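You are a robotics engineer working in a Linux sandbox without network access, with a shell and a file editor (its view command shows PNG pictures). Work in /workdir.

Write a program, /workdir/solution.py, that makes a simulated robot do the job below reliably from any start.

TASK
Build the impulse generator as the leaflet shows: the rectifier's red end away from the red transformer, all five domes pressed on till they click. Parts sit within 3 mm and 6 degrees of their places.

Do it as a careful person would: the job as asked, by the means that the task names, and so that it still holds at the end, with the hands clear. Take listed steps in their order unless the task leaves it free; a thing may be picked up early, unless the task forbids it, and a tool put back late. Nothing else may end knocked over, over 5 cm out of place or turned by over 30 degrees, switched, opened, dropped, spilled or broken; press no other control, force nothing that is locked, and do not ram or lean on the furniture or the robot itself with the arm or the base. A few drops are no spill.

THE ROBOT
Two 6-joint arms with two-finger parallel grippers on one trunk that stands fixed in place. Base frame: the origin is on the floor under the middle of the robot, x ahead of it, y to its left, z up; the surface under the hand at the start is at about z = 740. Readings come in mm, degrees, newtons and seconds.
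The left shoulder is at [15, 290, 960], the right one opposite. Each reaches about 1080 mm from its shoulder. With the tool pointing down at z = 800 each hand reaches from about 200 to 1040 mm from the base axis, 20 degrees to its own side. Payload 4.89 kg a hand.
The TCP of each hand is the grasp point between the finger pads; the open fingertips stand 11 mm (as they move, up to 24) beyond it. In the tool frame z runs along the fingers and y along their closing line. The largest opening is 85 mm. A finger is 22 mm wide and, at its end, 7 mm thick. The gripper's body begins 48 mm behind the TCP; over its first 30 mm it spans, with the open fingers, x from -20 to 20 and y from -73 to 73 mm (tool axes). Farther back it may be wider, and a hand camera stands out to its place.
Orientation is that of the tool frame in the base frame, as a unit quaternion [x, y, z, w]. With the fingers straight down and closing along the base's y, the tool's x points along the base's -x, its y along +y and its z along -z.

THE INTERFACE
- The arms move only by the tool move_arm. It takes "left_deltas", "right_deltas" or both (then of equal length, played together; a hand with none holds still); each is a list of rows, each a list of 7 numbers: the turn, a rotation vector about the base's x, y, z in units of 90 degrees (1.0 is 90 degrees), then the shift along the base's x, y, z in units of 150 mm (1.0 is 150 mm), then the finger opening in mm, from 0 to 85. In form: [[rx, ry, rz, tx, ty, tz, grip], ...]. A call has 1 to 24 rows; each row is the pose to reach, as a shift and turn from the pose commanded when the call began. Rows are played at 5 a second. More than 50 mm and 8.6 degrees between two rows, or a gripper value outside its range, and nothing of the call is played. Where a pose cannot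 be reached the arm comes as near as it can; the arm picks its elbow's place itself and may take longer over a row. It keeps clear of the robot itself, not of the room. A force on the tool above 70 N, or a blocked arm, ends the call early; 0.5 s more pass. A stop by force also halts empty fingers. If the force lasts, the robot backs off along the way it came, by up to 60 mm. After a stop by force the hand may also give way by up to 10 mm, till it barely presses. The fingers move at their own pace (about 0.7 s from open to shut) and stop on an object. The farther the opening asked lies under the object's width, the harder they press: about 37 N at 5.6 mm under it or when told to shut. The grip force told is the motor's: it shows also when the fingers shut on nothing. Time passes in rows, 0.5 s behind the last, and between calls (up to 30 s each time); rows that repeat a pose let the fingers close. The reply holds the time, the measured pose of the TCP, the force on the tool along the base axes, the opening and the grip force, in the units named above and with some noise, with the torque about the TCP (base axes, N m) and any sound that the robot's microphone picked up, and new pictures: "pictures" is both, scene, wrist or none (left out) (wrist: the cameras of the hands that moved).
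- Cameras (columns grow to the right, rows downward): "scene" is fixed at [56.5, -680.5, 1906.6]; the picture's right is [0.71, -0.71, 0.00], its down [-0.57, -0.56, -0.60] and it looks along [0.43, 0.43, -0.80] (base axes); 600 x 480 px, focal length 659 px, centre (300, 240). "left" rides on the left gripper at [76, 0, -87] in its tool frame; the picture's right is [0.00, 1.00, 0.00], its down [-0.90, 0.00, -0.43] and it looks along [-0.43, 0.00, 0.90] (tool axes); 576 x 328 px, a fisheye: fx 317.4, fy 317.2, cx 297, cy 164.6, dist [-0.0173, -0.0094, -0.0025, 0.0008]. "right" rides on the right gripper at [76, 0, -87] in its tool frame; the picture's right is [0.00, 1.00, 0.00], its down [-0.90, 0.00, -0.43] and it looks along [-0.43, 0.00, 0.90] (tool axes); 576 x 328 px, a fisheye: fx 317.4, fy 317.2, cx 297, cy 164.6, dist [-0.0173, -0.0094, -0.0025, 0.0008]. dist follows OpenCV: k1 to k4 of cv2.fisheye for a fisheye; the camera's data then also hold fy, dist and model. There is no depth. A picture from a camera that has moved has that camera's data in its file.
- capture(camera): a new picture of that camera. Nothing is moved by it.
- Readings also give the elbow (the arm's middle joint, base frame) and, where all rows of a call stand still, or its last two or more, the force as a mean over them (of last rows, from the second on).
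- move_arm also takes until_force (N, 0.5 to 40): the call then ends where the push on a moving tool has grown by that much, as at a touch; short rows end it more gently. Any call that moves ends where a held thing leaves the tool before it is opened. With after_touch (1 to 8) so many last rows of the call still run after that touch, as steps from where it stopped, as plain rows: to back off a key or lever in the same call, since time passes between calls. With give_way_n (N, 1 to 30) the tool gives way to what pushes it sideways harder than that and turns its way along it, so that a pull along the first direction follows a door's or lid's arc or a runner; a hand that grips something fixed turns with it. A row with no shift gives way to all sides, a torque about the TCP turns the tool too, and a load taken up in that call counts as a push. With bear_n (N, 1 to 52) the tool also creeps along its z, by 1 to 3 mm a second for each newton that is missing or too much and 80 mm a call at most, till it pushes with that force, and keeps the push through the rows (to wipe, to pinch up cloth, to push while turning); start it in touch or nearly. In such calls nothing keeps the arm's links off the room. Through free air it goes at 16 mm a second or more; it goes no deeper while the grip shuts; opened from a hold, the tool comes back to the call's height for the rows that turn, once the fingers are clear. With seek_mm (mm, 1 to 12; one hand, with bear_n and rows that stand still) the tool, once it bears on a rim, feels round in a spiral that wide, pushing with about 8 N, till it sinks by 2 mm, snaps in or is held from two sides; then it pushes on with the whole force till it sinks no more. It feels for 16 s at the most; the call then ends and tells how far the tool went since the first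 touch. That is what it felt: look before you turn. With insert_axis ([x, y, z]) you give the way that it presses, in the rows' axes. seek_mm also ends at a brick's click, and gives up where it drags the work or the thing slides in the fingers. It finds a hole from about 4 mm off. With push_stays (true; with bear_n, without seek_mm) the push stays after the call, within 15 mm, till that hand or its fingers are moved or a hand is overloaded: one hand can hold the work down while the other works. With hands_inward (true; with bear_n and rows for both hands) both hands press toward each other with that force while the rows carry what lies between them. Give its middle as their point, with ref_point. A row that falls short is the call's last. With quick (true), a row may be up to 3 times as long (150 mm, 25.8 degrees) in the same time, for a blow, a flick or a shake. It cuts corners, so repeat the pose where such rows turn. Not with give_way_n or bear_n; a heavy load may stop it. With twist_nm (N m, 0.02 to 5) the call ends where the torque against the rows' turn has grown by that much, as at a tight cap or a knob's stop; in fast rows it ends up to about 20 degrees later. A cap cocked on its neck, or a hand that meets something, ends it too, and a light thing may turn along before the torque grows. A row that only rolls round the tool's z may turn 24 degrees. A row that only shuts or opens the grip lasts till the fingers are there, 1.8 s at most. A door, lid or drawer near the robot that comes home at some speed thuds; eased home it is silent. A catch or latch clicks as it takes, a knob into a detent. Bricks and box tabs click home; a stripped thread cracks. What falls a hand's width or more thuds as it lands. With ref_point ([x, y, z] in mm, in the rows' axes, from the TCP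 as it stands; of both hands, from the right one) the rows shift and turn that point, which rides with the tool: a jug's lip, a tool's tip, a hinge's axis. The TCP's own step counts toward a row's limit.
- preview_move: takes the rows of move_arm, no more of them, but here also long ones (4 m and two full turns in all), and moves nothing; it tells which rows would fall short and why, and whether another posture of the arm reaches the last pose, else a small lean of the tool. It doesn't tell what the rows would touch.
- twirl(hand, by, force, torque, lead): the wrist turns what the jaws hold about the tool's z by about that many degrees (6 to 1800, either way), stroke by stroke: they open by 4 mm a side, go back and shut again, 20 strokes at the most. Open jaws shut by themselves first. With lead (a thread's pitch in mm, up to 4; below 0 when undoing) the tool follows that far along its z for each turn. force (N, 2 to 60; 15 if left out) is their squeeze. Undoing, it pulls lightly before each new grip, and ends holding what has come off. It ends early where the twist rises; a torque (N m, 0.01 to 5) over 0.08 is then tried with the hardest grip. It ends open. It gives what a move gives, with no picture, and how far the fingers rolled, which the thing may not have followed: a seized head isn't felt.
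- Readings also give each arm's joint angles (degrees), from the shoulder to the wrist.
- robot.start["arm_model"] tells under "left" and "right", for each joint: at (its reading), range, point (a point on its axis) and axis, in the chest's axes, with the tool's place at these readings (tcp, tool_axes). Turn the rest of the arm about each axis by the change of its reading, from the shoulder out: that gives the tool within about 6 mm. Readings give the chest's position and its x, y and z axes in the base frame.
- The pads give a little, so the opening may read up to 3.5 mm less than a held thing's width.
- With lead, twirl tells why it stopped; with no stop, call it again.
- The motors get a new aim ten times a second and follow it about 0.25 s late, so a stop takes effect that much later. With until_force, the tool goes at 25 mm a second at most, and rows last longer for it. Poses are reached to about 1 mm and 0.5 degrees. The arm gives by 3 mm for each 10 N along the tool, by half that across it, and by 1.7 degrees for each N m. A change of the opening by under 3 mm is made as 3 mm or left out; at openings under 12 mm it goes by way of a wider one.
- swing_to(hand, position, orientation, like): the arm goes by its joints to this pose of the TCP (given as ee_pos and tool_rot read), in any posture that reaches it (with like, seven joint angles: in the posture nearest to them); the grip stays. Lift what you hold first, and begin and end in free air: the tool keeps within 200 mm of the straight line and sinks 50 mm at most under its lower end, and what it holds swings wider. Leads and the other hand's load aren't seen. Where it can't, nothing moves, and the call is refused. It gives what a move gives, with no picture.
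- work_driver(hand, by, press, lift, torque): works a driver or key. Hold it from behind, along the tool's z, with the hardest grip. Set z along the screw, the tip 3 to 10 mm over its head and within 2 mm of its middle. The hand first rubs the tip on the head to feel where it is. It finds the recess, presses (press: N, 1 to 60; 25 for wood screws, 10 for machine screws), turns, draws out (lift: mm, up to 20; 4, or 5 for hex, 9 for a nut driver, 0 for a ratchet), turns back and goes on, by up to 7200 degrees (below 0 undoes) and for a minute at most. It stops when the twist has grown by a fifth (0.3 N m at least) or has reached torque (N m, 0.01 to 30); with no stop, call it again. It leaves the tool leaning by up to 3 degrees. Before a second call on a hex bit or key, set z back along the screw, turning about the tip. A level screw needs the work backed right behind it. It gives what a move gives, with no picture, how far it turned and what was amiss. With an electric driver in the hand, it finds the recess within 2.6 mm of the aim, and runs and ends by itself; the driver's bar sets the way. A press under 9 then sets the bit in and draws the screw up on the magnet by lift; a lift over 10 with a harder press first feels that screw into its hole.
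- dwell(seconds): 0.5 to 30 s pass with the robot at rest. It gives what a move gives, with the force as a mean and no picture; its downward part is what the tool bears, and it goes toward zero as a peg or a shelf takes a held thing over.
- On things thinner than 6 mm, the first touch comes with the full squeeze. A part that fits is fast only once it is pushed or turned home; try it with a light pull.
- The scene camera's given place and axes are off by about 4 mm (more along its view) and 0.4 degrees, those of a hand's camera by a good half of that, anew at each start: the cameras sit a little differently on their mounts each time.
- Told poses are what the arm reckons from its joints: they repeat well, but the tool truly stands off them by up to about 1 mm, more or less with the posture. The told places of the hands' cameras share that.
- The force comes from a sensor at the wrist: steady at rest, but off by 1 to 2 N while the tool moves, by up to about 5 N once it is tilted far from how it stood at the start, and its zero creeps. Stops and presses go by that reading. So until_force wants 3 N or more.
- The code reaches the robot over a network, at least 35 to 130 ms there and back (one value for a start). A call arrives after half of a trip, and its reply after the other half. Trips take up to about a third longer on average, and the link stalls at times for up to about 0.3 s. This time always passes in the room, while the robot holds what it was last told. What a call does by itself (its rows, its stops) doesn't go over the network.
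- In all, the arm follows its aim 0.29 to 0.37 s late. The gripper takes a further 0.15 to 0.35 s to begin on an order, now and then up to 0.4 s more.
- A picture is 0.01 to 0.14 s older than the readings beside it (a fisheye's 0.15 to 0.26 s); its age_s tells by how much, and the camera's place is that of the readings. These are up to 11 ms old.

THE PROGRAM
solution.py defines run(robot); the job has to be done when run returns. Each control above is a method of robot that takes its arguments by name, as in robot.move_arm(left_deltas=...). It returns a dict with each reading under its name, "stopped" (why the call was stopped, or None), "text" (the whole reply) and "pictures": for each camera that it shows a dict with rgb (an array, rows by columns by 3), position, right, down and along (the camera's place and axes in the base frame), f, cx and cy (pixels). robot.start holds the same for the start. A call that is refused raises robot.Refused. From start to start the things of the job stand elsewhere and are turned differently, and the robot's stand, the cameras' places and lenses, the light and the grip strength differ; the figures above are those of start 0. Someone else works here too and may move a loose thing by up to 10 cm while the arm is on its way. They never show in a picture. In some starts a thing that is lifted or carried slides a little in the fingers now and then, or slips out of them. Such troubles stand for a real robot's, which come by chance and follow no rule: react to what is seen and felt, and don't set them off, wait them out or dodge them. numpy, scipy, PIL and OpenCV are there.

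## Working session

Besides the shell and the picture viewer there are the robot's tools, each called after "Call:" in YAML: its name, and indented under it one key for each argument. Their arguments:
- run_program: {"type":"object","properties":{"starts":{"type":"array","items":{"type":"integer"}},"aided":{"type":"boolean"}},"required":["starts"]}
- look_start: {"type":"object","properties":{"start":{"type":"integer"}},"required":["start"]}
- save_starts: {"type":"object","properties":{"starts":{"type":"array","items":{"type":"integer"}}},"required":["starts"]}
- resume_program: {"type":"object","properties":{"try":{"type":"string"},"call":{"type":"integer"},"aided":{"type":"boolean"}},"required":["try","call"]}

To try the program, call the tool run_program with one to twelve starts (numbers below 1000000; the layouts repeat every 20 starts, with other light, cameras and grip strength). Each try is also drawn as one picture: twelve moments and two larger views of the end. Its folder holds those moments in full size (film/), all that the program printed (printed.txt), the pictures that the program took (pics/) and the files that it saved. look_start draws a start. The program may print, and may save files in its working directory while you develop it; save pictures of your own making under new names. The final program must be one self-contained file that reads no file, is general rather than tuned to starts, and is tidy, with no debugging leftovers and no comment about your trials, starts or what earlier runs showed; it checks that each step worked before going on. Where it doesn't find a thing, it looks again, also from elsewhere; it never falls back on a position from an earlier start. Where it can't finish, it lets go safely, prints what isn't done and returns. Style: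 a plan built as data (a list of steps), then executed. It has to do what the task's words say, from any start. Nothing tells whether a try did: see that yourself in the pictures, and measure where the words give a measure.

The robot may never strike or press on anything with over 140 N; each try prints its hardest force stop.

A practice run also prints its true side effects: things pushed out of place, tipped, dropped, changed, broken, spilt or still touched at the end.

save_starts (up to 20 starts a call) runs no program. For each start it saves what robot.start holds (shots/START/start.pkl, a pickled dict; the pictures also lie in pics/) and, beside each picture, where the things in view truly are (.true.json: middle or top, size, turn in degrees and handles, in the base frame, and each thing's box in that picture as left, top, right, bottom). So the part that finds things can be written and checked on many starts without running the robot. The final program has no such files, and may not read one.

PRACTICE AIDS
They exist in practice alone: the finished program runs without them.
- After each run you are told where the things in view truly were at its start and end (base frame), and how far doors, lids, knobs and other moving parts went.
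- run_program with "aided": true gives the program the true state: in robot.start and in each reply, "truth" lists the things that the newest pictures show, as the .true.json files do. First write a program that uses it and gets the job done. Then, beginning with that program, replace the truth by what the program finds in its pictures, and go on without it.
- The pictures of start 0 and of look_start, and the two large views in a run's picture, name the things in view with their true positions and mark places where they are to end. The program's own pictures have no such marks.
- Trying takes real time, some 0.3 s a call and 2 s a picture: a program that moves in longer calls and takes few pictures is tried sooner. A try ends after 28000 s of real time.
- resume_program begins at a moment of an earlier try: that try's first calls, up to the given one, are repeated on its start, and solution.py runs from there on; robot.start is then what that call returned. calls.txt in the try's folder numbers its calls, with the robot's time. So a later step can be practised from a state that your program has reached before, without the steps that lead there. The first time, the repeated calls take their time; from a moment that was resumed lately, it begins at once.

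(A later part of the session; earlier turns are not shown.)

View /workdir/pics/m.png

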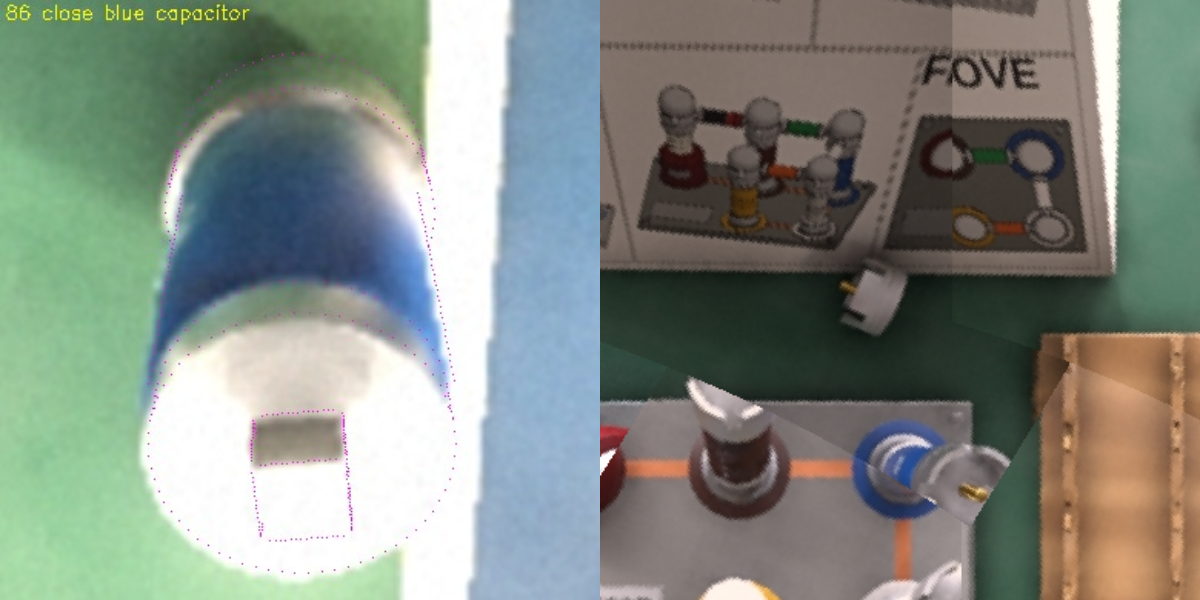

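```bash
cd /workdir; wc -l src/*.py; cat src/00_base.py src/50_hand.py src/60_plan.py
```

```text
  171 src/00_base.py
  109 src/10_picture.py
  314 src/20_shapes.py
  130 src/30_fit.py
  382 src/40_find.py
  133 src/50_hand.py
  196 src/60_plan.py
  126 src/70_bench.py
  501 src/80_job.py
 2062 total
"""Build the impulse generator: columns, cups, sticks and domes, in the leaflet's order.

Lengths are in mm, angles in degrees, forces in N. A pose is a 4 x 4 matrix.
"""
import itertools
import math
from collections import Counter
from contextlib import suppress
from dataclasses import dataclass
from functools import cached_property

import cv2
import numpy as np
from scipy.ndimage import binary_dilation, binary_erosion
from scipy.spatial import cKDTree
from scipy.spatial.transform import Rotation

# ------------------------------------------------------------------ geometry

X, Y, Z = np.eye(3)


def shift(vector):
    pose = np.eye(4)
    pose[:3, 3] = vector
    return pose


def turn(vector):
    """The pose turned by this rotation vector."""
    pose = np.eye(4)
    pose[:3, :3] = cv2.Rodrigues(np.radians(np.asarray(vector, float)))[0]
    return pose


def turned_about(place, yaw):
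    """The motion that turns about the upright line through this place."""
    return shift(place) @ turn(Z * yaw) @ shift(-place)


def rotation_vector(pose):
    return Rotation.from_matrix(pose[:3, :3]).as_rotvec(degrees=True)


def nudge(six):
    """The pose for three shifts and three turns."""
    return shift(six[:3]) @ turn(six[3:6])


def inverse(pose):
    return np.linalg.inv(pose)


def angle_between(first, second):
    return length(rotation_vector(first @ inverse(second)))


def apply(pose, points):
    return np.asarray(points) @ pose[:3, :3].T + pose[:3, 3]


def place_of(pose):
    return pose[:3, 3]


def at_height(pose, height):
    return shift(Z * (height - pose[2, 3])) @ pose


def heading(vector):
    return math.degrees(math.atan2(vector[1], vector[0]))


def length(vectors):
    return np.sqrt(np.square(vectors).sum(-1))


def unit(vectors):
    return vectors / (length(vectors)[..., None] + 1e-12)


def cross(a, b):
    """Of two single vectors; numpy's own is slow for these."""
    return np.array([a[1] * b[2] - a[2] * b[1], a[2] * b[0] - a[0] * b[2], a[0] * b[1] - a[1] * b[0]])


def wrap(angle, period=360):
    return (angle + period / 2) % period - period / 2


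def swing(start, end):
    """The rotation vector of the least turn from one unit vector to another."""
    axis = cross(start, end)
    axis = axis if axis.any() else 1e-9 * X
    return unit(axis) * math.degrees(math.atan2(length(axis), start @ end))


def tool_pose(place, yaw=0.0, lean=0.0, roll=0.0):
    """Fingers down, turned by yaw; lean swings them away from the camera, roll sideways."""
    return shift(place) @ turn(Z * yaw) @ turn(Y * (180 - lean)) @ turn(X * roll)


def yaw_and_swing(tool):
    """Splits a tool's orientation into a yaw and a swing away from straight down."""
    off = swing(-Z, tool[:3, 2])
    return heading(-(turn(-off) @ tool)[:3, 0]), off


def between(start, end, share):
    """A tool pose on the way between two; the yaw never goes round the back."""
    (yaw0, off0), (yaw1, off1) = yaw_and_swing(start), yaw_and_swing(end)
    place = place_of(start) + share * (place_of(end) - place_of(start))
    off = off0 + share * (off1 - off0)
    return shift(place) @ turn(off) @ tool_pose((0, 0, 0), yaw0 + share * (yaw1 - yaw0))


def fingertip(opening):
    """How far the fingertips stand beyond the TCP."""
    return float(np.interp(opening, (18, 30, 42, 60, 85), (24, 23.3, 22.1, 18.8, 10.6)))


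def finger_boxes(opening, closed=None):
    """The fingers and their links as boxes (low corner, high corner) in the tool frame.

    With closed, the boxes hold all that the fingers sweep between the two openings.
    """
    closed = opening if closed is None else closed
    inner, outer, tip = closed / 2, opening / 2, fingertip(closed)
    one_side = [((-11, inner, tip - 32), (11, outer + 7.5, tip)),
                ((-14, inner, tip - 44), (14, outer + 18, tip - 32)),
                ((-20, inner, -50), (20, outer + 32, tip - 44)),
                ((-20, 0, -95), (20, max(62, outer + 32), -43))]
    boxes = np.array(one_side, float)
    mirrored = boxes.copy()
    mirrored[:, :, 1] = -boxes[:, ::-1, 1]
    return np.concatenate([boxes, mirrored])


def block(low, high, spacing):
    """Points that fill a box, its faces included."""
    steps = [np.linspace(a, b, math.ceil((b - a) / spacing) + 1) for a, b in zip(low, high)]
    return np.array(list(itertools.product(*steps)))


BODY_BOXES = np.array([((-32, -42, -100), (32, 42, -60)), ((-60, -44, -200), (44, 44, -90)),
                       ((44, -24, -125), (105, 24, -66))], float)


class Gripper:
    """A gripper as it stands, which hides things and is in the way."""
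    name = 'gripper'

    def __init__(self, tool, opening):
        self.tool, self.boxes = tool, finger_boxes(opening)

    @cached_property
    def hull(self):
        return apply(self.tool, np.vstack([block(*box, 4) for box in self.boxes]
                                          + [block(*box, 10) for box in BODY_BOXES]))

    def hides(self, points, eye):
        to_tool = inverse(self.tool)
        eye = apply(to_tool, eye)
        rays, hidden = apply(to_tool, points) - eye + 1e-9, np.zeros(len(points), bool)
        for low, high in self.boxes:
            first, second = (low - 0.7 - eye) / rays, (high + 0.7 - eye) / rays
            enter, leave = np.minimum(first, second).max(1), np.maximum(first, second).min(1)
            hidden |= enter < np.minimum(leave, 1)
        return hidden


# ------------------------------------------------------------------ the hands

CRUISE = TABLE + 215        # a load at this height clears everything but the leaflet
HIGH = TABLE + 310          # and the hand at this height clears that too


class Setback(Exception):
    """Something didn't go as planned; the step has to be taken up afresh."""


class Hand:
    """One arm, moved by absolute poses of its tool."""

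    def __init__(self, robot, side):
        self.robot, self.side, self.camera = robot, side, Camera()
        self.sign = 1 if side == 'left' else -1
        self.home = tool_pose((430, 480 * self.sign, HIGH))
        self.reply, self.heard, self.grip = robot.start, '', 85.0
        self.aim = self.tool
        self.load = self.hold = self.width = None   # the part in the fingers, its pose and width
        model = robot.start['arm_model'][side]
        chest = shift(robot.start['chest position'])
        chest[:3, :3] = np.transpose(robot.start['chest axes'])
        points, axes = apply(chest, model['point']), np.array(model['axis']) @ chest[:3, :3].T
        self.shoulder = points[0]
        self.stretch = sum(length(np.cross(points[b] - points[a], axes[1]))
                           for a, b in ((1, 3), (3, 4)))
        self.sidestep = (points[5] - points[0]) @ axes[1]
        self.wrist_link = abs((points[6] - points[5]) @ axes[5])
        self.tool_link = abs((apply(chest, model['tcp']) - points[5]) @ axes[6])

    def reading(self, name):
        return np.array(self.reply[f'{self.side}_{name}'], float)

    @property
    def tool(self):
        pose = shift(self.reading('ee_pos'))
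        pose[:3, :3] = Rotation.from_quat(self.reading('tool_rot')).as_matrix()
        return pose

    @property
    def opening(self):
        return float(self.reading('grip_width'))

    @property
    def holding(self):
        """Whether the load still keeps the fingers apart."""
        return bool(self.load) and self.opening > self.width - 5

    def wrist(self, tool):
        """The wrist's three joints, from the tool back, and the way that the arm points."""
        outer = place_of(tool) - self.tool_link * tool[:3, 2]
        ahead = outer - self.shoulder
        way = heading(ahead) - math.degrees(math.asin(np.clip(self.sidestep / length(ahead[:2]), -1, 1)))
        across = turn(Z * way)[:3, 1]
        inner = outer - self.wrist_link * unit(cross(tool[:3, 2], across))
        return np.array([outer, inner, inner - self.sidestep * across]), way

    def strain(self, tool):
        """How awkward this pose is for the arm: 0 at best, infinite out of reach."""
        joints, way = self.wrist(tool)
        spare = self.stretch - length(joints[2] - self.shoulder)
        yaw, off = yaw_and_swing(tool)
        if (not 14 < spare < 590 or max(abs(yaw), abs(yaw - way)) > 155 or length(off) > 55
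                or tool[1, 3] * self.sign < -270):
            return math.inf
        return (length(off) / 20) ** 2 + ((yaw - way) / 110) ** 2 + 10 / spare

    def within_reach(self, tool):
        """The pose, drawn toward the shoulder as far as it has to be."""
        back = unit((self.shoulder - place_of(tool)) * (1, 1, 0))
        poses = (shift(back * distance) @ tool for distance in range(0, 400, 15))
        return next((pose for pose in poses if self.strain(pose) < math.inf), self.home)

    def play(self, poses, **options):
        """One call through these poses. False if it ended early or fell short."""
        start = self.aim
        rows = [[*rotation_vector(pose @ inverse(start)) / 90,
                 *(place_of(pose) - place_of(start)) / 150, self.grip] for pose in poses]
        self.reply = self.robot.move_arm(**{f'{self.side}_deltas': np.array(rows).tolist()}, **options)
        text = self.reply['text']
        self.heard += ''.join(line for line in text.splitlines() if line.startswith('heard'))
        done = not self.reply['stopped'] and 'out of reach' not in text
        if done:
            self.aim = poses[-1]
        elif 'lies on the row' in text:
            way = place_of(poses[-1]) - place_of(start)
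            gone = (place_of(self.tool) - place_of(start)) @ way / max(way @ way, 1e-6)
            self.aim = between(start, poses[-1], gone)
        else:
            self.aim = self.tool
        return done

    def move(self, *goals, rest=0):
        """Goes through free air in straight legs that begin and end gently."""
        poses = []
        for start, goal in zip((self.aim, *goals), goals):
            rows = max(length(place_of(goal) - place_of(start)) / 45,
                       length(np.subtract(*(np.r_[yaw_and_swing(p)] for p in (start, goal)))) / 8)
            ramp = [0.25, 0.6] if rows > 1.7 else [0.5] if rows > 0.3 else []
            shares = np.cumsum(ramp + [1] * math.ceil(max(rows - 2 * sum(ramp), 0.1)) + ramp[::-1])
            poses += [between(start, goal, share) for share in shares / shares[-1] if rows > 0.003]
        poses += [goals[-1]] * rest
        for first in range(0, len(poses), 24):
            if not self.play(poses[first:first + 24]):
                raise Setback(f'the {self.side} arm was stopped: {self.reply["stopped"]}')

    def retreat(self, *goals):
        """Like move, but it goes on after one stop, as when the load is lost on the way."""
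        try:
            self.move(*goals)
        except Setback:
            self.move(*goals)

    def feel(self, goal, force, step):
        """Goes slowly toward the goal till something is touched. True if it was."""
        rows = min(math.ceil(length(place_of(goal) - place_of(self.aim)) / step + 0.01), 24)
        return not self.play([between(self.aim, goal, (k + 1) / rows) for k in range(rows)],
                             until_force=force)

        self.grip = float(opening)
        self.play([self.aim] * 4)

    def look(self, *goals):
        """Goes by these poses, comes to rest and takes a picture."""
        self.move(*goals, rest=2)
        astray = length(place_of(self.tool) - place_of(self.aim)) > 1.2
        self.aim = between(self.aim, self.tool, 1.0 if astray else 0.4)
        data = self.robot.capture(camera=self.side)['pictures'][self.side]
        return Picture(data, self.camera, self.tool, self.opening)


# ------------------------------------------------------------------ choosing grips and ways

CORNERS = np.array(list(itertools.product((0, 1), repeat=3)))


def way_in(tool):
    """The pose from which the open fingers slide round a part: up, but along the pads."""
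    return shift(20 * unit(Z - tool[2, 1] * tool[:3, 1])) @ tool


def hover(tool):
    """The pose over a grip from which the camera sees the part well."""
    return at_height(way_in(tool), max(TABLE + 145, tool[2, 3] + 65))


def fingertips(tool, width):
    return apply(tool, [(0, side * (width / 2 + 6), fingertip(width)) for side in (-1, 1)])


class Room:
    """What a hand has to keep clear of, and places that the fingertips have failed to get to."""

    def __init__(self, hulls, barred=()):
        self.points, self.barred = np.vstack(hulls), barred
        self.tree, self.columns = cKDTree(self.points), np.ascontiguousarray(self.points.T)

    def gap(self, hand, tool, opening, closed=None, axial=1.0):
        """The room left round the hand and the wrist, up to 25 mm.

        Room ahead of the fingers counts axial times, since heights are known better.
        """
        boxes = np.concatenate([finger_boxes(opening, closed), BODY_BOXES])
        low, high = boxes[:, 0], boxes[:, 1]
        lowest = apply(tool, low[:, None] + CORNERS * (high - low)[:, None])[..., 2].min()
        if lowest < TABLE + 1:
            return lowest - TABLE - 1
        local = np.float32(tool[:3, :3].T @ (self.columns - tool[:3, 3:]))
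        low, high = np.float32([low, high + 0.75 * Z])[..., None]
        local = local.compress(((local > low.min(0) - 25) & (local < high.max(0) + 25)).all(0), 1)
        beyond = np.maximum(low - local, local - high)
        x, y, z = np.maximum(beyond, 0).swapaxes(0, 1)
        gaps = np.sqrt(x * x + y * y + (axial * z) ** 2) + np.minimum(beyond.max(1), 0)
        joints, _ = hand.wrist(tool)
        forearm = joints[2] + 250 * unit(hand.shoulder + 100 * Z - joints[2])
        links = np.linspace(joints, np.vstack([joints[1:], forearm]), 6).reshape(-1, 3)
        return min(gaps.min(initial=25), self.tree.query(links, distance_upper_bound=80)[0].min() - 55)

    def load_gap(self, thing):
        return self.tree.query(thing.hull[::3], distance_upper_bound=40)[0].min()

    def entry(self, hand, tool, width, leeway=0.0):
        """The cost of bringing the fingers round a part here, and the opening for that."""
        best, tool = (math.inf, None), shift(Z * leeway) @ tool
        risk = 4 * sum(length(fingertips(tool, width) - place).min() < 18 for place in self.barred)
        for slack in (2.5, 4.5, 7.0):
            opening, gap = width + 2 * slack, 1.5 * slack
            for pose in (tool, way_in(tool), between(way_in(tool), hover(tool), 0.4), hover(tool)):
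                gap = min(gap, self.gap(hand, pose, opening, width, axial=8) + leeway)
                if gap < 1:
                    return best
            best = min(best, (risk + 10 / min(gap, 10) - 1, opening), key=lambda option: option[0])
            if gap < 1.5 * slack:
                break
        return best

    def route(self, hand, goal):
        """The poses by which the hand gets to the goal, up, across and down, if it can."""
        def clear(pose):
            if hand.strain(pose) == math.inf or self.gap(hand, pose, max(hand.opening, hand.grip)) < 8:
                return False
            return not hand.load or self.load_gap(Thing(hand.load.name, pose @ hand.hold)) > 10

        start = hand.aim
        if length((place_of(goal) - place_of(start))[:2]) < 60:
            if all(clear(between(start, goal, share)) for share in np.linspace(0.1, 1, 10)):
                return [goal]
        for height, back in itertools.product((CRUISE, HIGH + 40), (0, 90, 180, 300)):
            first, last = (at_height(pose, max(height, pose[2, 3])) for pose in (start, goal))
            drawn = [shift(-X * min(back, max(pose[0, 3] - 400, 0))) @ pose for pose in (first, last)]
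            poses = [first, *(drawn if back else ()), last]
            if all(clear(between(a, b, share)) for a, b in zip(poses, poses[1:])
                   for share in np.linspace(0, 1, 15)[1:-1]):
                return poses + [goal]
        return []

    def admits(self, hand, tool, opening, margin):
        """Whether the hand can get to this pose and has the margin of room there."""
        return (full_strain(hand, tool) < math.inf and self.gap(hand, tool, opening) > margin
                and bool(self.route(hand, tool)))


def stick_grips(thing):
    width = WIDTHS[thing.name]
    for yaw, lean, roll, along, bite in itertools.product(
            (0, 180), range(-36, 37, 12), range(-36, 37, 12),
            (-32, -26, -18, -9, 0, 9, 18, 26, 32), (7, 4.5, 2)):
        frame = thing.pose @ inverse(LYING) @ shift(X * along) @ turn(X * roll)
        tool = frame @ tool_pose((0, 0, 0), yaw, lean) @ shift(Z * (bite - fingertip(width)))
        yield (along / 12) ** 2 + ((7 - bite) / 2.5) ** 2, tool, width


def top_grips(thing):
    width, frame = WIDTHS[thing.name], shift(place_of(thing.pose)) @ turn(swing(Z, thing.pose[:3, 2]))
    for yaw, lean in itertools.product(range(-150, 151, 10), (-24, -12, 0, 8, 16, 24, 32)):
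        slant = math.radians(abs(lean))
        lowest = fingertip(width) * math.cos(slant) + 11 * math.sin(slant)
        height = 75 if thing.name in COLUMNS else lowest + (6 if thing.name == CUP else 2)
        yield 0.0, frame @ tool_pose(Z * height, yaw, lean), width


def offering_lean(hold):
    """The tool's lean that shows a toppled part's top to the other hand, if there is one."""
    upright = math.degrees(math.atan2(-hold[0, 2], -hold[2, 2])) % 360
    top_is_free = apply(inverse(hold), Z * 14)[2] < 30
    return min(upright - 5, 142) if top_is_free and 85 < upright < 183 else None


def toppled_grips(thing):
    """Those are cheap with which the top can be turned upward for the other hand."""
    for (waist, width), yaw, lean, bite in itertools.product(
            WAISTS[thing.name], range(0, 360, 12), range(0, 360, 10), (12, 8, 4)):
        grip = tool_pose(Z * waist, yaw, lean) @ shift(Z * (bite - fingertip(width)))
        if (thing.pose @ grip)[2, 2] < -0.75:
            offer = offering_lean(inverse(grip))
            cost = (((lean - offer) / 20) ** 2 if offer else 9) + ((12 - bite) / 5) ** 2
            yield cost, thing.pose @ grip, width


def grips(thing):
    """The tool poses that would grip the part, as (cost, pose, the part's width there)."""
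    kind = stick_grips if thing.name in STICKS else toppled_grips if thing.toppled else top_grips
    return kind(thing)


def alike(name, pose):
    """The poses in which the part does as well as in this one."""
    if name in STICKS:
        ends = (0,) if name == 'rectifier stick' else (0, 180)
        return [pose @ turn(X * end) @ turn(Z * spin) for end in ends for spin in range(-48, 49, 12)]
    return [pose @ turn(Z * yaw) for yaw in range(0, 360, 10 if name == DOME else 90)]


@dataclass
class Choice:
    """A hand's pose at one end of a move, with the opening to come or leave with."""
    cost: float
    hand: Hand = None
    tool: np.ndarray = None
    opening: float = None
    width: float = None


def full_strain(hand, tool):
    strain = hand.strain(tool)
    return strain if strain == math.inf or hand.strain(at_height(tool, CRUISE)) < math.inf else math.inf


def choose_release(hand, width, hold, goals, room, limit=math.inf, leeway=0.0):
    """The best way to bring a part that is held so to one of the goals (cost, pose)."""
    best, to_tool = Choice(limit), inverse(hold)
    options = [(cost + full_strain(hand, goal @ to_tool), goal @ to_tool)
               for cost, goal in goals if cost < limit]
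    for cost, tool in sorted(options, key=lambda option: option[0]):
        if cost >= best.cost:
            break
        squeeze, opening = room.entry(hand, tool, width, leeway)
        if cost + squeeze < best.cost:
            best = Choice(cost + squeeze, hand, tool, opening, width)
    return best


def choose_grip(hands, thing, room, goals=None, ready=None):
    """The best grip on the part, with which it can be brought to one of the goals if any.

    A ready hand is over the part already and would rather not turn.
    """
    options = []
    for (cost, tool, width), hand in itertools.product(grips(thing), hands):
        if ready:
            cost += angle_between(tool, hand.aim) / 100 if hand is ready else 2
        options.append((cost + full_strain(hand, tool), hand, tool, width))
    best, tried = Choice(30.0), 0
    for cost, hand, tool, width in sorted(options, key=lambda option: option[0]):
        if cost >= best.cost or (best.hand and tried > 40):
            break
        squeeze, opening = room.entry(hand, tool, width)
        cost += squeeze
        if goals and cost < best.cost:
            hold, tried = inverse(tool) @ thing.pose, tried + 1
            release = choose_release(hand, width, hold, goals, room, best.cost - cost)
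            cost += release.cost if release.hand else math.inf
        if cost < best.cost and room.route(hand, hover(tool)):
            best = Choice(cost, hand, tool, opening, width)
    return best
```

```bash
cd /workdir; cat src/70_bench.py; cat dev/mk.sh
```

```text
# ------------------------------------------------------------------ the bench

SEATS = {'socket': 6.0, 'transformer': 90.6, **dict.fromkeys(COLUMNS, 84.6), CUP: 26.0}
STICK_SEAT = 19.0           # a stick's axis over the foot of its cups
KIT = Counter({**dict.fromkeys(COLUMNS + STICKS, 1), CUP: 5, DOME: 5})


def seat_on(name, bases):
    """The pose of a part that sits on these parts; a stick's red end points to the second."""
    if name in STICKS:
        first, second = (place_of(base.pose) for base in bases)
        return shift((first + second) / 2 + Z * STICK_SEAT) @ turn(Z * heading(second - first)) @ LYING
    return bases[0].pose @ shift(Z * SEATS[bases[0].name])


def rests(thing, spot):
    """The ways to put a part down here, each as the poses that take up the same room.

    What has toppled stays so, but lies across the table, which suits either wrist.
    """
    if thing.toppled:
        attitude = turn(Z * -heading(thing.pose[:3, 2])) @ thing.pose
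        return [[grounded(thing.shape, turn(Z * yaw) @ attitude, spot)] for yaw in (-90, 90)]
    poses = [shift(spot) @ turn(Z * yaw) for yaw in range(0, 360, 30)]
    if thing.name in STICKS:
        return [[pose @ shift(Z * 9) @ LYING @ turn(Z * spin) for spin in range(-36, 37, 18)]
                for pose in poses]
    return [poses]


class Bench:
    """What is known of the things on the table."""

    def __init__(self, plate, table, leaflet, rack):
        self.plate, self.table, self.leaflet, self.rack = plate, table, leaflet, rack
        self.clutter = Clutter(table)
        self.towers = {colour: [Thing('transformer' if colour == 'red' else 'socket',
                                      plate.pose @ shift(post(colour)))] for colour in POSTS}
        self.bridges, self.loose, self.clicked = {}, [], set()
        self.grippers = []                      # of a hand that holds a part up for the other
        self.barred = []                        # places that the fingertips didn't get to
        self.tried_in_vain = []                 # places where a part seemed to be but wasn't

    @property
    def built(self):
        return sum(self.towers.values(), list(self.bridges.values()))

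    @property
    def wanted(self):
        return KIT - Counter(thing.name for thing in self.built)

    def ground(self, place):
        """The height of what lies under this place: the plate, the rack's board or the table."""
        for thing, half, top in ((self.plate, PLATE_HALF, PLATE_THICK), (self.rack, (95, 55), 8)):
            if thing and (np.abs(apply(inverse(thing.pose), place)[:2]) < half).all():
                return TABLE + top
        return TABLE

    def finished_towers(self):
        """The towers as they will stand, for keeping clear of them."""
        parts, cups = [], {}
        for colour, (base, *_) in self.towers.items():
            for name in (CUP, DOME) if colour == 'red' else (COLUMNS[0], CUP, DOME):
                base = Thing(name, seat_on(name, [base]))
                parts.append(base)
            cups[colour] = parts[-2]
        return parts + [Thing(STICKS[0], seat_on(STICKS[0], [cups[colour] for colour in track]))
                        for track in TRACKS]

    def bases(self, posts):
        return [self.towers[colour][-1] for colour in posts]

    def has(self, name, posts):
        return posts in self.bridges or self.towers[posts[0]][-1].name == name

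    def add(self, thing, posts):
        if thing.name in STICKS:
            self.bridges[posts] = thing
        else:
            self.towers[posts[0]].append(thing)

    def forget(self, name, posts):
        if self.has(name, posts):
            self.bridges.pop(posts) if name in STICKS else self.towers[posts[0]].pop()

    def match(self, thing, pictures, extra=()):
        others = [other for other in (*self.built, *self.loose, *self.grippers, *extra)
                  if other is not thing and other.name != 'socket']
        return Match(thing.shape, pictures, others)

    def locate_top(self, colour, picture, held):
        """Sees where the top part of a tower stands within its play."""
        top = self.towers[colour][-1]
        match, offsets = self.match(top, [picture], [held]), grid(3, 0.5)
        pose = shift((apply(self.plate.pose, post(colour)) - place_of(top.pose)) * (1, 1, 0)) @ top.pose
        scores = match.edge_scores(pose, offsets) - 0.02 * length(offsets)
        top.pose = match.refine(shift(offsets[scores.argmax()]) @ pose, (1.2, 1.2, 0, 0, 0, 0),
                                reaches=(2, 1.5, 1.5))

    def room(self, without=(), extra=()):
        things = [self.plate, self.leaflet, self.rack, self.clutter, *self.built, *self.loose,
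                  *self.grippers, *extra]
        return Room([thing.hull for thing in things if thing and thing not in without], self.barred)

    def parking(self, thing):
        """Poses on the bare table, clear of the towers to come, each with its cost."""
        room = self.room([thing], self.finished_towers())
        spots = block((*self.table[0] + 50, TABLE), (*self.table[1] - 50, TABLE), 12)
        spots = spots[apply(inverse(self.leaflet.pose), spots)[:, 0] < -30]
        heights = room.points[:, 2] - TABLE
        gaps, tall_gaps = (cKDTree(room.points[(heights >= low) & (heights < 150), :2])
                           .query(spots[:, :2])[0] for low in (0, 60))
        costs = (120 / np.clip(gaps, 1, 60) + 300 / np.clip(tall_gaps, 1, 140)
                 + length(spots - place_of(self.plate.pose)) / 400)
        costs[gaps < thing.shape.radius + 16] = math.inf
        goals = []
        for side in (1, -1) * 5:
            best = np.where(spots[:, 1] * side > 0, costs, math.inf).argmin()
            spot, cost = spots[best], costs[best]
            costs[length(spots - spot) < 60] = math.inf
            for poses in rests(thing, spot) if cost < math.inf else ():
                gap = room.load_gap(Thing(thing.name, poses[0]))
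                goals += [(cost + 30 / min(gap, 30) - 1, pose) for pose in poses if gap > 14]
        least = min([cost for cost, _ in goals], default=0)
        return [(cost - least, pose) for cost, pose in goals]

#!/bin/bash
cd /workdir; cat src/*.py > solution.py; [ "$1" = final ] || cat dev/debug.py >> solution.py
python -c "import ast;ast.parse(open('solution.py').read())" && python -m pyflakes solution.py 2>/dev/null | grep -v "redefinition of unused '_'"; true
```

```bash
cd /workdir; cat src/80_job.py
```

```text
# ------------------------------------------------------------------ the work

SWEEP = [(420, 400, -12), (420, 130, -12), (600, 130, -5), (790, 130, 6), (790, 400, 6), (600, 400, -5)]
LEEWAY = {**dict.fromkeys(COLUMNS + STICKS, 6.5), CUP: 7.0, DOME: 7.3}   # less than a miss leaves
PROBES = [(0, 0, 0), (0, 0, -3.5), (0, 0, 3.5), (-1.1, 0, 0), (1.1, 0, 0), (0, 1.1, 0), (0, -1.1, 0),
          (0, 0, -7), (0, 0, 7), (1.3, 1.3, 0), (-1.3, -1.3, 0), (1.3, -1.3, 0), (-1.3, 1.3, 0)]


def pad_frame(hold):
    """In the tool: a frame on the held part's axis between the pads, its z along that axis."""
    axis = unit(hold[:3, 2] * (1, 0, 1))
    frame = shift(place_of(hold) + hold[:3, 2] * ((8 * Z - place_of(hold)) @ hold[:3, 2]))
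    frame[:3, :3] = np.column_stack([np.cross(Y, axis), Y, axis])
    return frame


def centred(hold):
    """The hold once the pads have pushed the part into their middle."""
    frame = pad_frame(hold)
    squared = turn(swing(hold[:3, 2], frame[:3, 2]))
    return shift(place_of(frame) * (1, 0, 1)) @ squared @ shift(-place_of(frame)) @ hold


class Builder:
    def __init__(self, robot):
        self.hands = [Hand(robot, side) for side in ('left', 'right')]
        self.bench, self.sweeps = None, 0

    # ---- getting about

    def idle_hands(self):
        return [hand for hand in self.hands if not hand.load]

    def free_way(self, hand, goal):
        poses = self.bench.room().route(hand, goal) if self.bench else [goal]
        if not poses:
            raise Setback(f'there is no free way for the {hand.side} hand')
        return poses

    def send_home(self, hand):
        if length(place_of(hand.aim) - place_of(hand.home)) > 30:
            hand.move(*self.free_way(hand, hand.home))

    def route(self, hand, goal):
        """Gets the other hand out of the way, if it is idle, and gives this hand's way."""
        for other in self.idle_hands():
            if other is not hand:
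                self.send_home(other)
        return self.free_way(hand, goal)

    # ---- looking

    def sweep(self):
        """Pictures of the whole table, from other places at each call."""
        forward, yaw = [(0, 0), (50, 25), (-40, -25)][self.sweeps % 3]
        self.sweeps += 1
        pictures = []
        for hand in self.hands:
            self.send_home(hand)
        for hand in self.hands:
            hand.grip = 85.0
            own = [hand.look(hand.within_reach(tool_pose((x + forward, y * hand.sign, HIGH), yaw, lean)))
                   for x, y, lean in SWEEP]
            if self.sweeps == 1:
                hand.camera.balance(own)
            pictures += own
            hand.move(hand.home)
        return pictures

    def set_up(self):
        """Finds the fixed things, and by the plate how the cameras sit on the hands."""
        pictures = []
        for _ in range(3):
            pictures += self.sweep()
            view = Overview(pictures)
            plate, leaflet = find_plate(view), find_leaflet(view)
            if plate and leaflet:
                break
        else:
            raise Setback('the plate or the leaflet is not to be seen')
        self.bench = Bench(plate, find_table(view, plate), leaflet, find_rack(view))
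        self.bench.clutter.carve(pictures)
        for hand in self.hands:
            for yaw, height in ((70 * hand.sign, 235), (0, 205), (-70 * hand.sign, 235)):
                tool = tool_pose((*place_of(plate.pose)[:2], TABLE + height), yaw, -8)
                pictures.append(hand.look(*self.route(hand, hand.within_reach(tool))))
        calibrate(plate, pictures, self.bench.towers['red'])
        self.bench = Bench(plate, self.bench.table, leaflet, self.bench.rack)
        self.take_stock(pictures)

    def peer(self, place):
        """A picture of this place from as near as a hand gets, if any does."""
        room = self.bench.room()
        for height, yaw in itertools.product((160, 215), (0, 60, -60)):
            tools = [(hand, hand.within_reach(tool_pose((*place[:2], TABLE + height), yaw)))
                     for hand in self.hands]
            hand, tool = min(tools, key=lambda pair: length(place_of(pair[1]) - place)
                             + 10 * pair[0].strain(pair[1]))
            if room.admits(hand, tool, 85, 15):
                return [hand.look(*self.route(hand, tool))]
        return []

    def take_stock(self, pictures, known=None):
        """Finds the loose parts; looks closer where in doubt, and again where some are missing."""
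        for attempt in range(4):
            self.bench.clutter.carve(pictures)
            search = Search(pictures, self.bench)
            search.first_look() if known is None else search.look_again(known)
            doubts = search.doubts()
            search.accept(0.72)
            self.bench.loose = search.found
            if doubts and attempt % 2 == 0:
                pictures = pictures + sum((self.peer(place) for place in doubts[:4]), [])
            elif search.missing and attempt < 2:
                pictures, known = pictures + self.sweep(), known or search.found
            else:
                break

    def side_view(self, hand, thing, above):
        """For the parts that one picture leaves in doubt: a pose that sees them from the side."""
        room, pivot = self.bench.room(), shift(thing.middle)
        for rise, angle in itertools.product((0, 40), (90, 60, 40)):
            poses = [shift(Z * rise) @ pivot @ turn(Z * sign * angle) @ inverse(pivot) @ above
                     for sign in (-1, 1) if thing.fallen or thing.name in (*STICKS, DOME)]
            for pose in sorted(poses, key=hand.strain):
                if (abs(yaw_and_swing(pose)[0] - yaw_and_swing(above)[0]) < 120
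                        and room.admits(hand, pose, hand.grip, 12)):
                    return [pose]
        return []

    def look_closely(self, thing, pictures):
        """Sees exactly where a loose part is."""
        match = self.bench.match(thing, pictures)
        pose = max((fit_resting(thing.name, thing.pose, match, reach) for reach in (3, 12)),
                   key=match.likeness)
        if match.likeness(pose) < (0.75 if thing.fallen else 0.87) * SURE[thing.name]:
            self.bench.tried_in_vain.append(thing.middle)
            raise Setback(f'the {thing.name} is not where it was')
        thing.pose = settled(thing.name, pose, match, self.bench.ground(place_of(pose)))

    def check_hold(self, hand, picture):
        """Sees how the part lies in the fingers by now. True if it has slid."""
        name, tool = hand.load.name, picture.tool
        match, frame = Match(hand.load.shape, [picture]), tool @ pad_frame(hand.hold)
        spin, tilt = 3 * (name in COLUMNS), 4 * (name != DOME)
        before = match.refine(tool @ hand.hold, (0, 0.4, 0, 0, 0, 0), frame)
        steady = match.search([before], grid(2, 0.5, [tool[:3, 0]]))
        steady = match.refine(steady, (0.5, 0.3, 0.15, 0, 0, spin), frame)
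        tilts = range(-3 * tilt, 3 * tilt + 1, 4)
        slid = match.search([frame @ turn(Y * angle) @ inverse(frame) @ before for angle in tilts],
                            apply(turn(Z * heading(tool[:3, 0])), block((-1.4, 0, -22), (1.4, 0, 6), 0.7)))
        slid = match.refine(slid, (0.3, 0.3, 0.5, 0, tilt / 8, spin), frame)
        has_slid = (match.edge_scores(slid)[0] > match.edge_scores(steady)[0] + 0.08
                    and max(length(place_of(slid - before)), angle_between(slid, before) / 2) > 2.5)
        pose = slid if has_slid else steady
        if match.likeness(pose) < 0.3:
            raise Setback(f'the {name} is not to be seen in the fingers')
        hold = inverse(tool) @ pose
        if not has_slid:
            hold[0, 3] += 0.7 * (hand.hold - hold)[0, 3]    # the close-up told this better
        hand.hold = hold
        return has_slid

    # ---- handling

    def pick(self, thing, goals):
        """Takes the part so that it can be brought to one of the goals. None if no hand can."""
        room = self.bench.room([thing])
        choice = choose_grip(self.idle_hands(), thing, room, goals)
        for _ in range(3):
            if not choice.hand:
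                return None
            hand = choice.hand
            hand.grip = choice.opening
            views = self.side_view(hand, thing, hover(choice.tool)) + [hover(choice.tool)]
            self.look_closely(thing, [hand.look(*self.route(hand, view)) for view in views])
            choice = choose_grip(self.idle_hands(), thing, room, goals, ready=hand)
            if choice.hand is hand and angle_between(choice.tool, hand.aim) < 35:
                break
        else:
            raise Setback(f'no steady grip on the {thing.name} was found')
        if hand.grip != choice.opening:
            hand.set_grip(choice.opening)
        hand.move(*self.route(hand, hover(choice.tool)))
        if hand.feel(way_in(choice.tool), 7, 10) or hand.feel(choice.tool, 7, 4):
            self.bench.barred.extend(fingertips(choice.tool, choice.width))
            raise Setback(f'the fingers met something on their way to the {thing.name}')
        hand.set_grip(choice.width - 8)
        if abs(hand.opening - choice.width) > 3:
            hand.set_grip(choice.opening)
            self.bench.tried_in_vain.append(thing.middle)
            raise Setback(f'the fingers missed the {thing.name}')
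        self.bench.loose.remove(thing)
        hand.load, hand.width = thing, choice.width
        hand.hold = centred(inverse(hand.tool) @ thing.pose)
        return hand

    def plan_release(self, hand, goals):
        choice = choose_release(hand, hand.width, hand.hold, goals, self.bench.room(), leeway=1.5)
        if not choice.hand:
            raise Setback(f'the {hand.load.name} cannot be put down as it is held')
        return choice

    def lower(self, hand, tool, leeway):
        """Lets the held part down. True if it got within the leeway of this pose of the tool."""
        above = shift(Z * 22) @ tool
        start = at_height(tool, max(hand.aim[2, 3], above[2, 3]))
        hand.move(start, rest=1)
        touched = hand.feel(above, 7, 10) or hand.feel(shift(Z * -12) @ tool, 5, 3)
        if not (touched and hand.holding):
            raise Setback(f'the {hand.load.name} met nothing where it was to stand')
        home = hand.tool[2, 3] - tool[2, 3] < leeway
        hand.move(at_height(hand.aim, hand.tool[2, 3]) if home else start, rest=1)
        return home

    def let_go(self, hand, choice):
        """Opens the fingers and backs off; gives the part and a picture of it."""
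        thing, hand.load = hand.load, None
        thing.pose = choice.tool @ hand.hold
        hand.set_grip(choice.opening)
        return thing, hand.look(way_in(hand.aim), hover(hand.aim))

    def set_down(self, hand):
        """Puts the held part onto a free place; fingertips that stand out past it land first."""
        goals = [(cost + 2 * gap, shift(Z * gap) @ pose)
                 for cost, pose in self.bench.parking(hand.load) for gap in (0, 5, 10, 15)]
        for leeway in (5, 10, 25):
            above = hover(self.plan_release(hand, goals).tool)
            picture = hand.look(*self.route(hand, above))
            with suppress(Setback):             # out of sight, it is still put down by feel
                self.check_hold(hand, picture)
            spot = (above @ hand.hold)[:2, 3]
            near = [length(pose[:2, 3] - spot) < 30 for _, pose in goals]
            choice = self.plan_release(hand, list(itertools.compress(goals, near)))
            hand.move(*self.route(hand, hover(choice.tool)))
            if self.lower(hand, choice.tool, leeway):
                thing, _ = self.let_go(hand, choice)
                thing.pose = shift(Z * (TABLE - thing.hull[:, 2].min())) @ thing.pose
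                self.bench.loose.append(thing)
                return
            goals = [goal for goal, taken in zip(goals, near) if not taken]
        raise Setback(f'no free place for the {hand.load.name} was found')

    def hand_over(self, giver, lean):
        """Holds a toppled part up, its top upward, for the other hand to take. Gives that hand."""
        bench, (taker,) = self.bench, self.idle_hands()
        place = np.array([420, -250 * giver.sign, HIGH])
        yaw = giver.wrist(tool_pose(place))[1]
        low, high = tool_pose(place, yaw), tool_pose(place + Z * 1.35 * lean, yaw, lean)
        over = high[2, 3] + 150
        self.check_hold(giver, giver.look(*self.route(giver, low)))
        thing = Thing(giver.load.name, high @ giver.hold)
        try:
            taker.move(at_height(taker.home, over))
            giver.move(high, rest=2)
            bench.loose.append(thing)
            bench.grippers = [Gripper(giver.tool, giver.opening)]
            if thing.toppled or not self.pick(thing, bench.parking(thing)):
                raise Setback(f'the {thing.name} cannot be taken over')
            giver.load = None
            giver.set_grip(giver.width + 20)
        finally:
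            bench.loose, bench.grippers = [other for other in bench.loose if other is not thing], []
            taker.retreat(at_height(taker.aim, over), at_height(taker.home, over), taker.home)
            giver.retreat(low)
        return taker

    def move_aside(self, thing):
        """Puts the part onto a free place, upright if that can be done. False if no hand gets it."""
        hand = self.pick(thing, self.bench.parking(thing))
        if hand and thing.toppled and offering_lean(hand.hold):
            hand = self.hand_over(hand, offering_lean(hand.hold))
        if hand:
            self.set_down(hand)
        return bool(hand)

    def make_room(self, thing, shifted):
        """Moves the part aside or else a neighbour, but none twice. False if none can be moved."""
        near = [other for other in self.bench.loose if length(other.middle - thing.middle) < 125
                and (other.fallen or other not in shifted)]
        for other in sorted(near, key=lambda other: length(other.middle - thing.middle)):
            if self.move_aside(other):
                shifted.append(other)
                return True
        return False

    def clear_the_way(self):
        """Moves the parts that the towers would stand on or shut in."""
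        bench, towers = self.bench, self.bench.finished_towers()

        def cost(thing, extra=()):
            return choose_grip(self.hands, thing, bench.room([thing], extra)).cost

        site = Room([tower.hull for tower in towers])
        near = [thing for thing in bench.loose if site.tree.query(thing.middle)[0] < 110]
        blocking = [thing for thing in near if site.load_gap(thing) < 10
                    or cost(thing, towers) > min(cost(thing) + 2, 8)]
        shifted = []
        for thing in sorted(blocking, key=cost):
            for _ in range(4):
                if thing in shifted or not self.make_room(thing, shifted):
                    break

    def fetch(self, name, goals):
        """Takes up a part of this name, after moving it or its neighbours if no grip will do."""
        def cost(part):
            return choose_grip(self.hands, part, self.bench.room([part]), goals).cost

        shifted = []
        for _ in range(5):
            parts = [thing for thing in self.bench.loose if thing.name == name]
            if not parts:
                raise Setback(f'no {name} is to be seen')
            parts = [part for part in parts if not part.fallen] or parts
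            thing = min(parts, key=cost) if len(parts) > 1 else parts[0]
            hand = not thing.fallen and self.pick(thing, goals)
            if hand:
                return hand
            if not self.make_room(thing, shifted):
                break
        raise Setback(f'the {name} cannot be gripped')

    def viewpoint(self, hand, tool):
        """A pose near this one from which the camera sees past the held part to its seat."""
        room, sides = self.bench.room(), [(-10, 65), (-10, -65)]
        back, across = unit(tool[:3, 0] * (1, 1, 0)), unit(tool[:3, 1] * (1, 1, 0))
        for height, (x, y) in itertools.product(
                (45, 70), sides if hand.load.name in STICKS else [(-25, 0), (0, 45), (0, -45)]):
            pose = shift(back * x + across * y + Z * height) @ tool
            if (room.load_gap(Thing(hand.load.name, pose @ hand.hold)) > 10
                    and room.admits(hand, pose, hand.opening, 8)):
                return pose
        return shift(Z * 45) @ tool

    # ---- the steps of the plan

    def fit(self, step):
        """Brings the step's part onto its post or posts, unless it is there."""
        if self.bench.has(step.part, step.posts):
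            return
        bench, bases = self.bench, self.bench.bases(step.posts)

        def goals():
            return [(0.0, pose) for pose in alike(step.part, seat_on(step.part, bases))]

        hand = self.fetch(step.part, goals())
        probes = iter(PROBES)
        for _ in PROBES:
            planned = self.plan_release(hand, goals()).tool
            picture = hand.look(*self.route(hand, self.viewpoint(hand, planned)))
            if self.check_hold(hand, picture):
                probes = iter(PROBES)
            held = Thing(step.part, picture.tool @ hand.hold)
            for colour in step.posts:
                bench.locate_top(colour, picture, held)
            choice = self.plan_release(hand, [
                (angle_between(pose @ inverse(hand.hold), planned) / 20, pose) for _, pose in goals()])
            hand.move(*self.route(hand, shift(Z * 45) @ choice.tool))
            hand.heard, pivot = '', shift(place_of(choice.tool @ hand.hold))
            x, y, yaw = next(probes)
            tool = pivot @ nudge((x, y, 0, 0, 0, yaw)) @ inverse(pivot) @ choice.tool
            if self.lower(hand, tool, LEEWAY[step.part]):
                break
        else:
            raise Setback(f'the {step.part} does not go home')
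        thing, picture = self.let_go(hand, choice)
        if not self.sits(step, [picture]):
            raise Setback(f'the {step.part} does not sit as it should')
        if 'snap' in hand.heard:
            bench.clicked.add(step.posts)

    def sits(self, step, pictures):
        """Whether the pictures show the step's part in its place; if so it counts as built."""
        bases = self.bench.bases(step.posts)
        thing = Thing(step.part, seat_on(step.part, bases))
        match = self.bench.match(thing, pictures)
        match.others = [other for other in match.others if step.part in STICKS or other not in bases]
        poses = [match.refine(thing.pose, (1, 1, 1, 0, 0, 0), reaches=(2, 1.5)),
                 fit_resting(step.part, thing.pose, match, 1.5)]
        poses = [pose for pose in poses if length(place_of(pose - thing.pose)) < 4
                 and match.likeness(pose) > (0.65 if step.part == DOME else 0.35)]
        if not poses:
            return False
        pose = poses[-1]
        if step.part not in STICKS:
            pose = shift(place_of(pose - thing.pose)) @ thing.pose
        self.bench.add(Thing(step.part, pose), step.posts)
        return True

    def press(self, step):
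        """Presses a dome with the shut fingertips, harder and harder, till it clicks."""
        self.fit(step)
        if step.posts in self.bench.clicked:
            return
        dome, = self.bench.bases(step.posts)
        room, top = self.bench.room([dome]), apply(dome.pose, Z * dome.shape.top)
        tools = [tool_pose(top, yaw, lean) @ shift(Z * -fingertip(0))
                 for yaw in range(-90, 91, 15) for lean in (0, 6, 12)]
        options = [(full_strain(hand, tool) + length(yaw_and_swing(tool)[1]) / 6
                    + 0.5 * (length(place_of(hand.aim) - top) > 200), hand, tool)
                   for hand in self.hands for tool in tools]
        for _, hand, tool in sorted(options, key=lambda option: option[0]):
            if room.admits(hand, tool, 0, 8):
                break
        else:
            raise Setback('no hand gets at the dome')
        hand.grip, hand.heard = 0.0, ''
        hand.move(*self.route(hand, hover(tool)))
        hand.set_grip(0)
        hand.move(shift(Z * 14) @ tool, rest=3)
        unloaded = hand.reading('wrist_force')
        if not hand.feel(shift(Z * -8) @ tool, 5, 3):
            raise Setback('the fingers found no dome to press')
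        while ('snap' not in hand.heard and length(hand.reading('wrist_force') - unloaded) < 52
               and hand.tool[2, 3] > tool[2, 3] - 6 and hand.aim[2, 3] > tool[2, 3] - 35):
            hand.move(shift(Z * -3.5) @ hand.aim, rest=1)
        hand.move(hover(tool))
        if 'snap' not in hand.heard:
            raise Setback('the dome did not click')
        self.bench.clicked.add(step.posts)

    # ---- going through with it

    def free_hands(self):
        """Lifts the hands clear and puts down what is still held."""
        for hand in self.hands:
            if hand.aim[2, 3] < CRUISE - 5:
                hand.feel(way_in(hand.aim), 30, 10)
                hand.retreat(hand.within_reach(at_height(hand.aim, CRUISE)))
            if not hand.holding:
                hand.load = None
        for hand in self.hands:
            if hand.load:
                self.set_down(hand)

    def recover(self, step):
        """Sorts out the hands, sees whether the step's part is in its place, and looks round."""
        self.free_hands()
        self.bench.forget(step.part, step.posts)
        pictures = self.sweep()
        seat = seat_on(step.part, self.bench.bases(step.posts))
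        self.sits(step, self.peer(place_of(seat)) or pictures)
        self.take_stock(pictures, self.bench.loose)

    def carry_out(self, step):
        for attempt in range(8):
            try:
                if attempt:
                    self.recover(step)
                if attempt or step is PLAN[0]:
                    self.clear_the_way()
                return step.action(self, step)
            except Setback as setback:
                print(f'{step}: {setback}')
        raise Setback('it was tried eight times')

    def withdraw(self):
        self.free_hands()
        for hand in self.hands:
            self.send_home(hand)


@dataclass(frozen=True)
class Step:
    action: object
    part: str
    posts: tuple

    def __str__(self):
        return f'{self.action.__name__} the {self.part} at {" and ".join(self.posts)}'


PLAN = [
    Step(Builder.fit, 'support insulator', ('brown',)),
    Step(Builder.fit, 'blue capacitor', ('blue',)),
    Step(Builder.fit, 'tail resistor', ('white',)),
    Step(Builder.fit, 'yellow capacitor', ('yellow',)),
    *(Step(Builder.fit, CUP, (colour,)) for colour in POSTS),
    Step(Builder.fit, 'rectifier stick', ('red', 'brown')),
    Step(Builder.fit, 'green resistor', ('brown', 'blue')),
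    Step(Builder.fit, 'spark gap tube', ('blue', 'white')),
    Step(Builder.fit, 'orange resistor', ('white', 'yellow')),
    *(Step(action, DOME, (colour,)) for colour in POSTS for action in (Builder.fit, Builder.press)),
]


def run(robot):
    builder, left = Builder(robot), list(PLAN)
    try:
        builder.set_up()
        while left:
            builder.carry_out(left[0])
            left.pop(0)
    except (Setback, robot.Refused) as reason:
        print(f'Stopping: {reason}. Not done:', *left, sep='\n  ')
    try:
        builder.withdraw()
    except (Setback, robot.Refused) as reason:
        print(f'The hands are not clear: {reason}')
    if not left:
        print('The impulse generator is built.')
```

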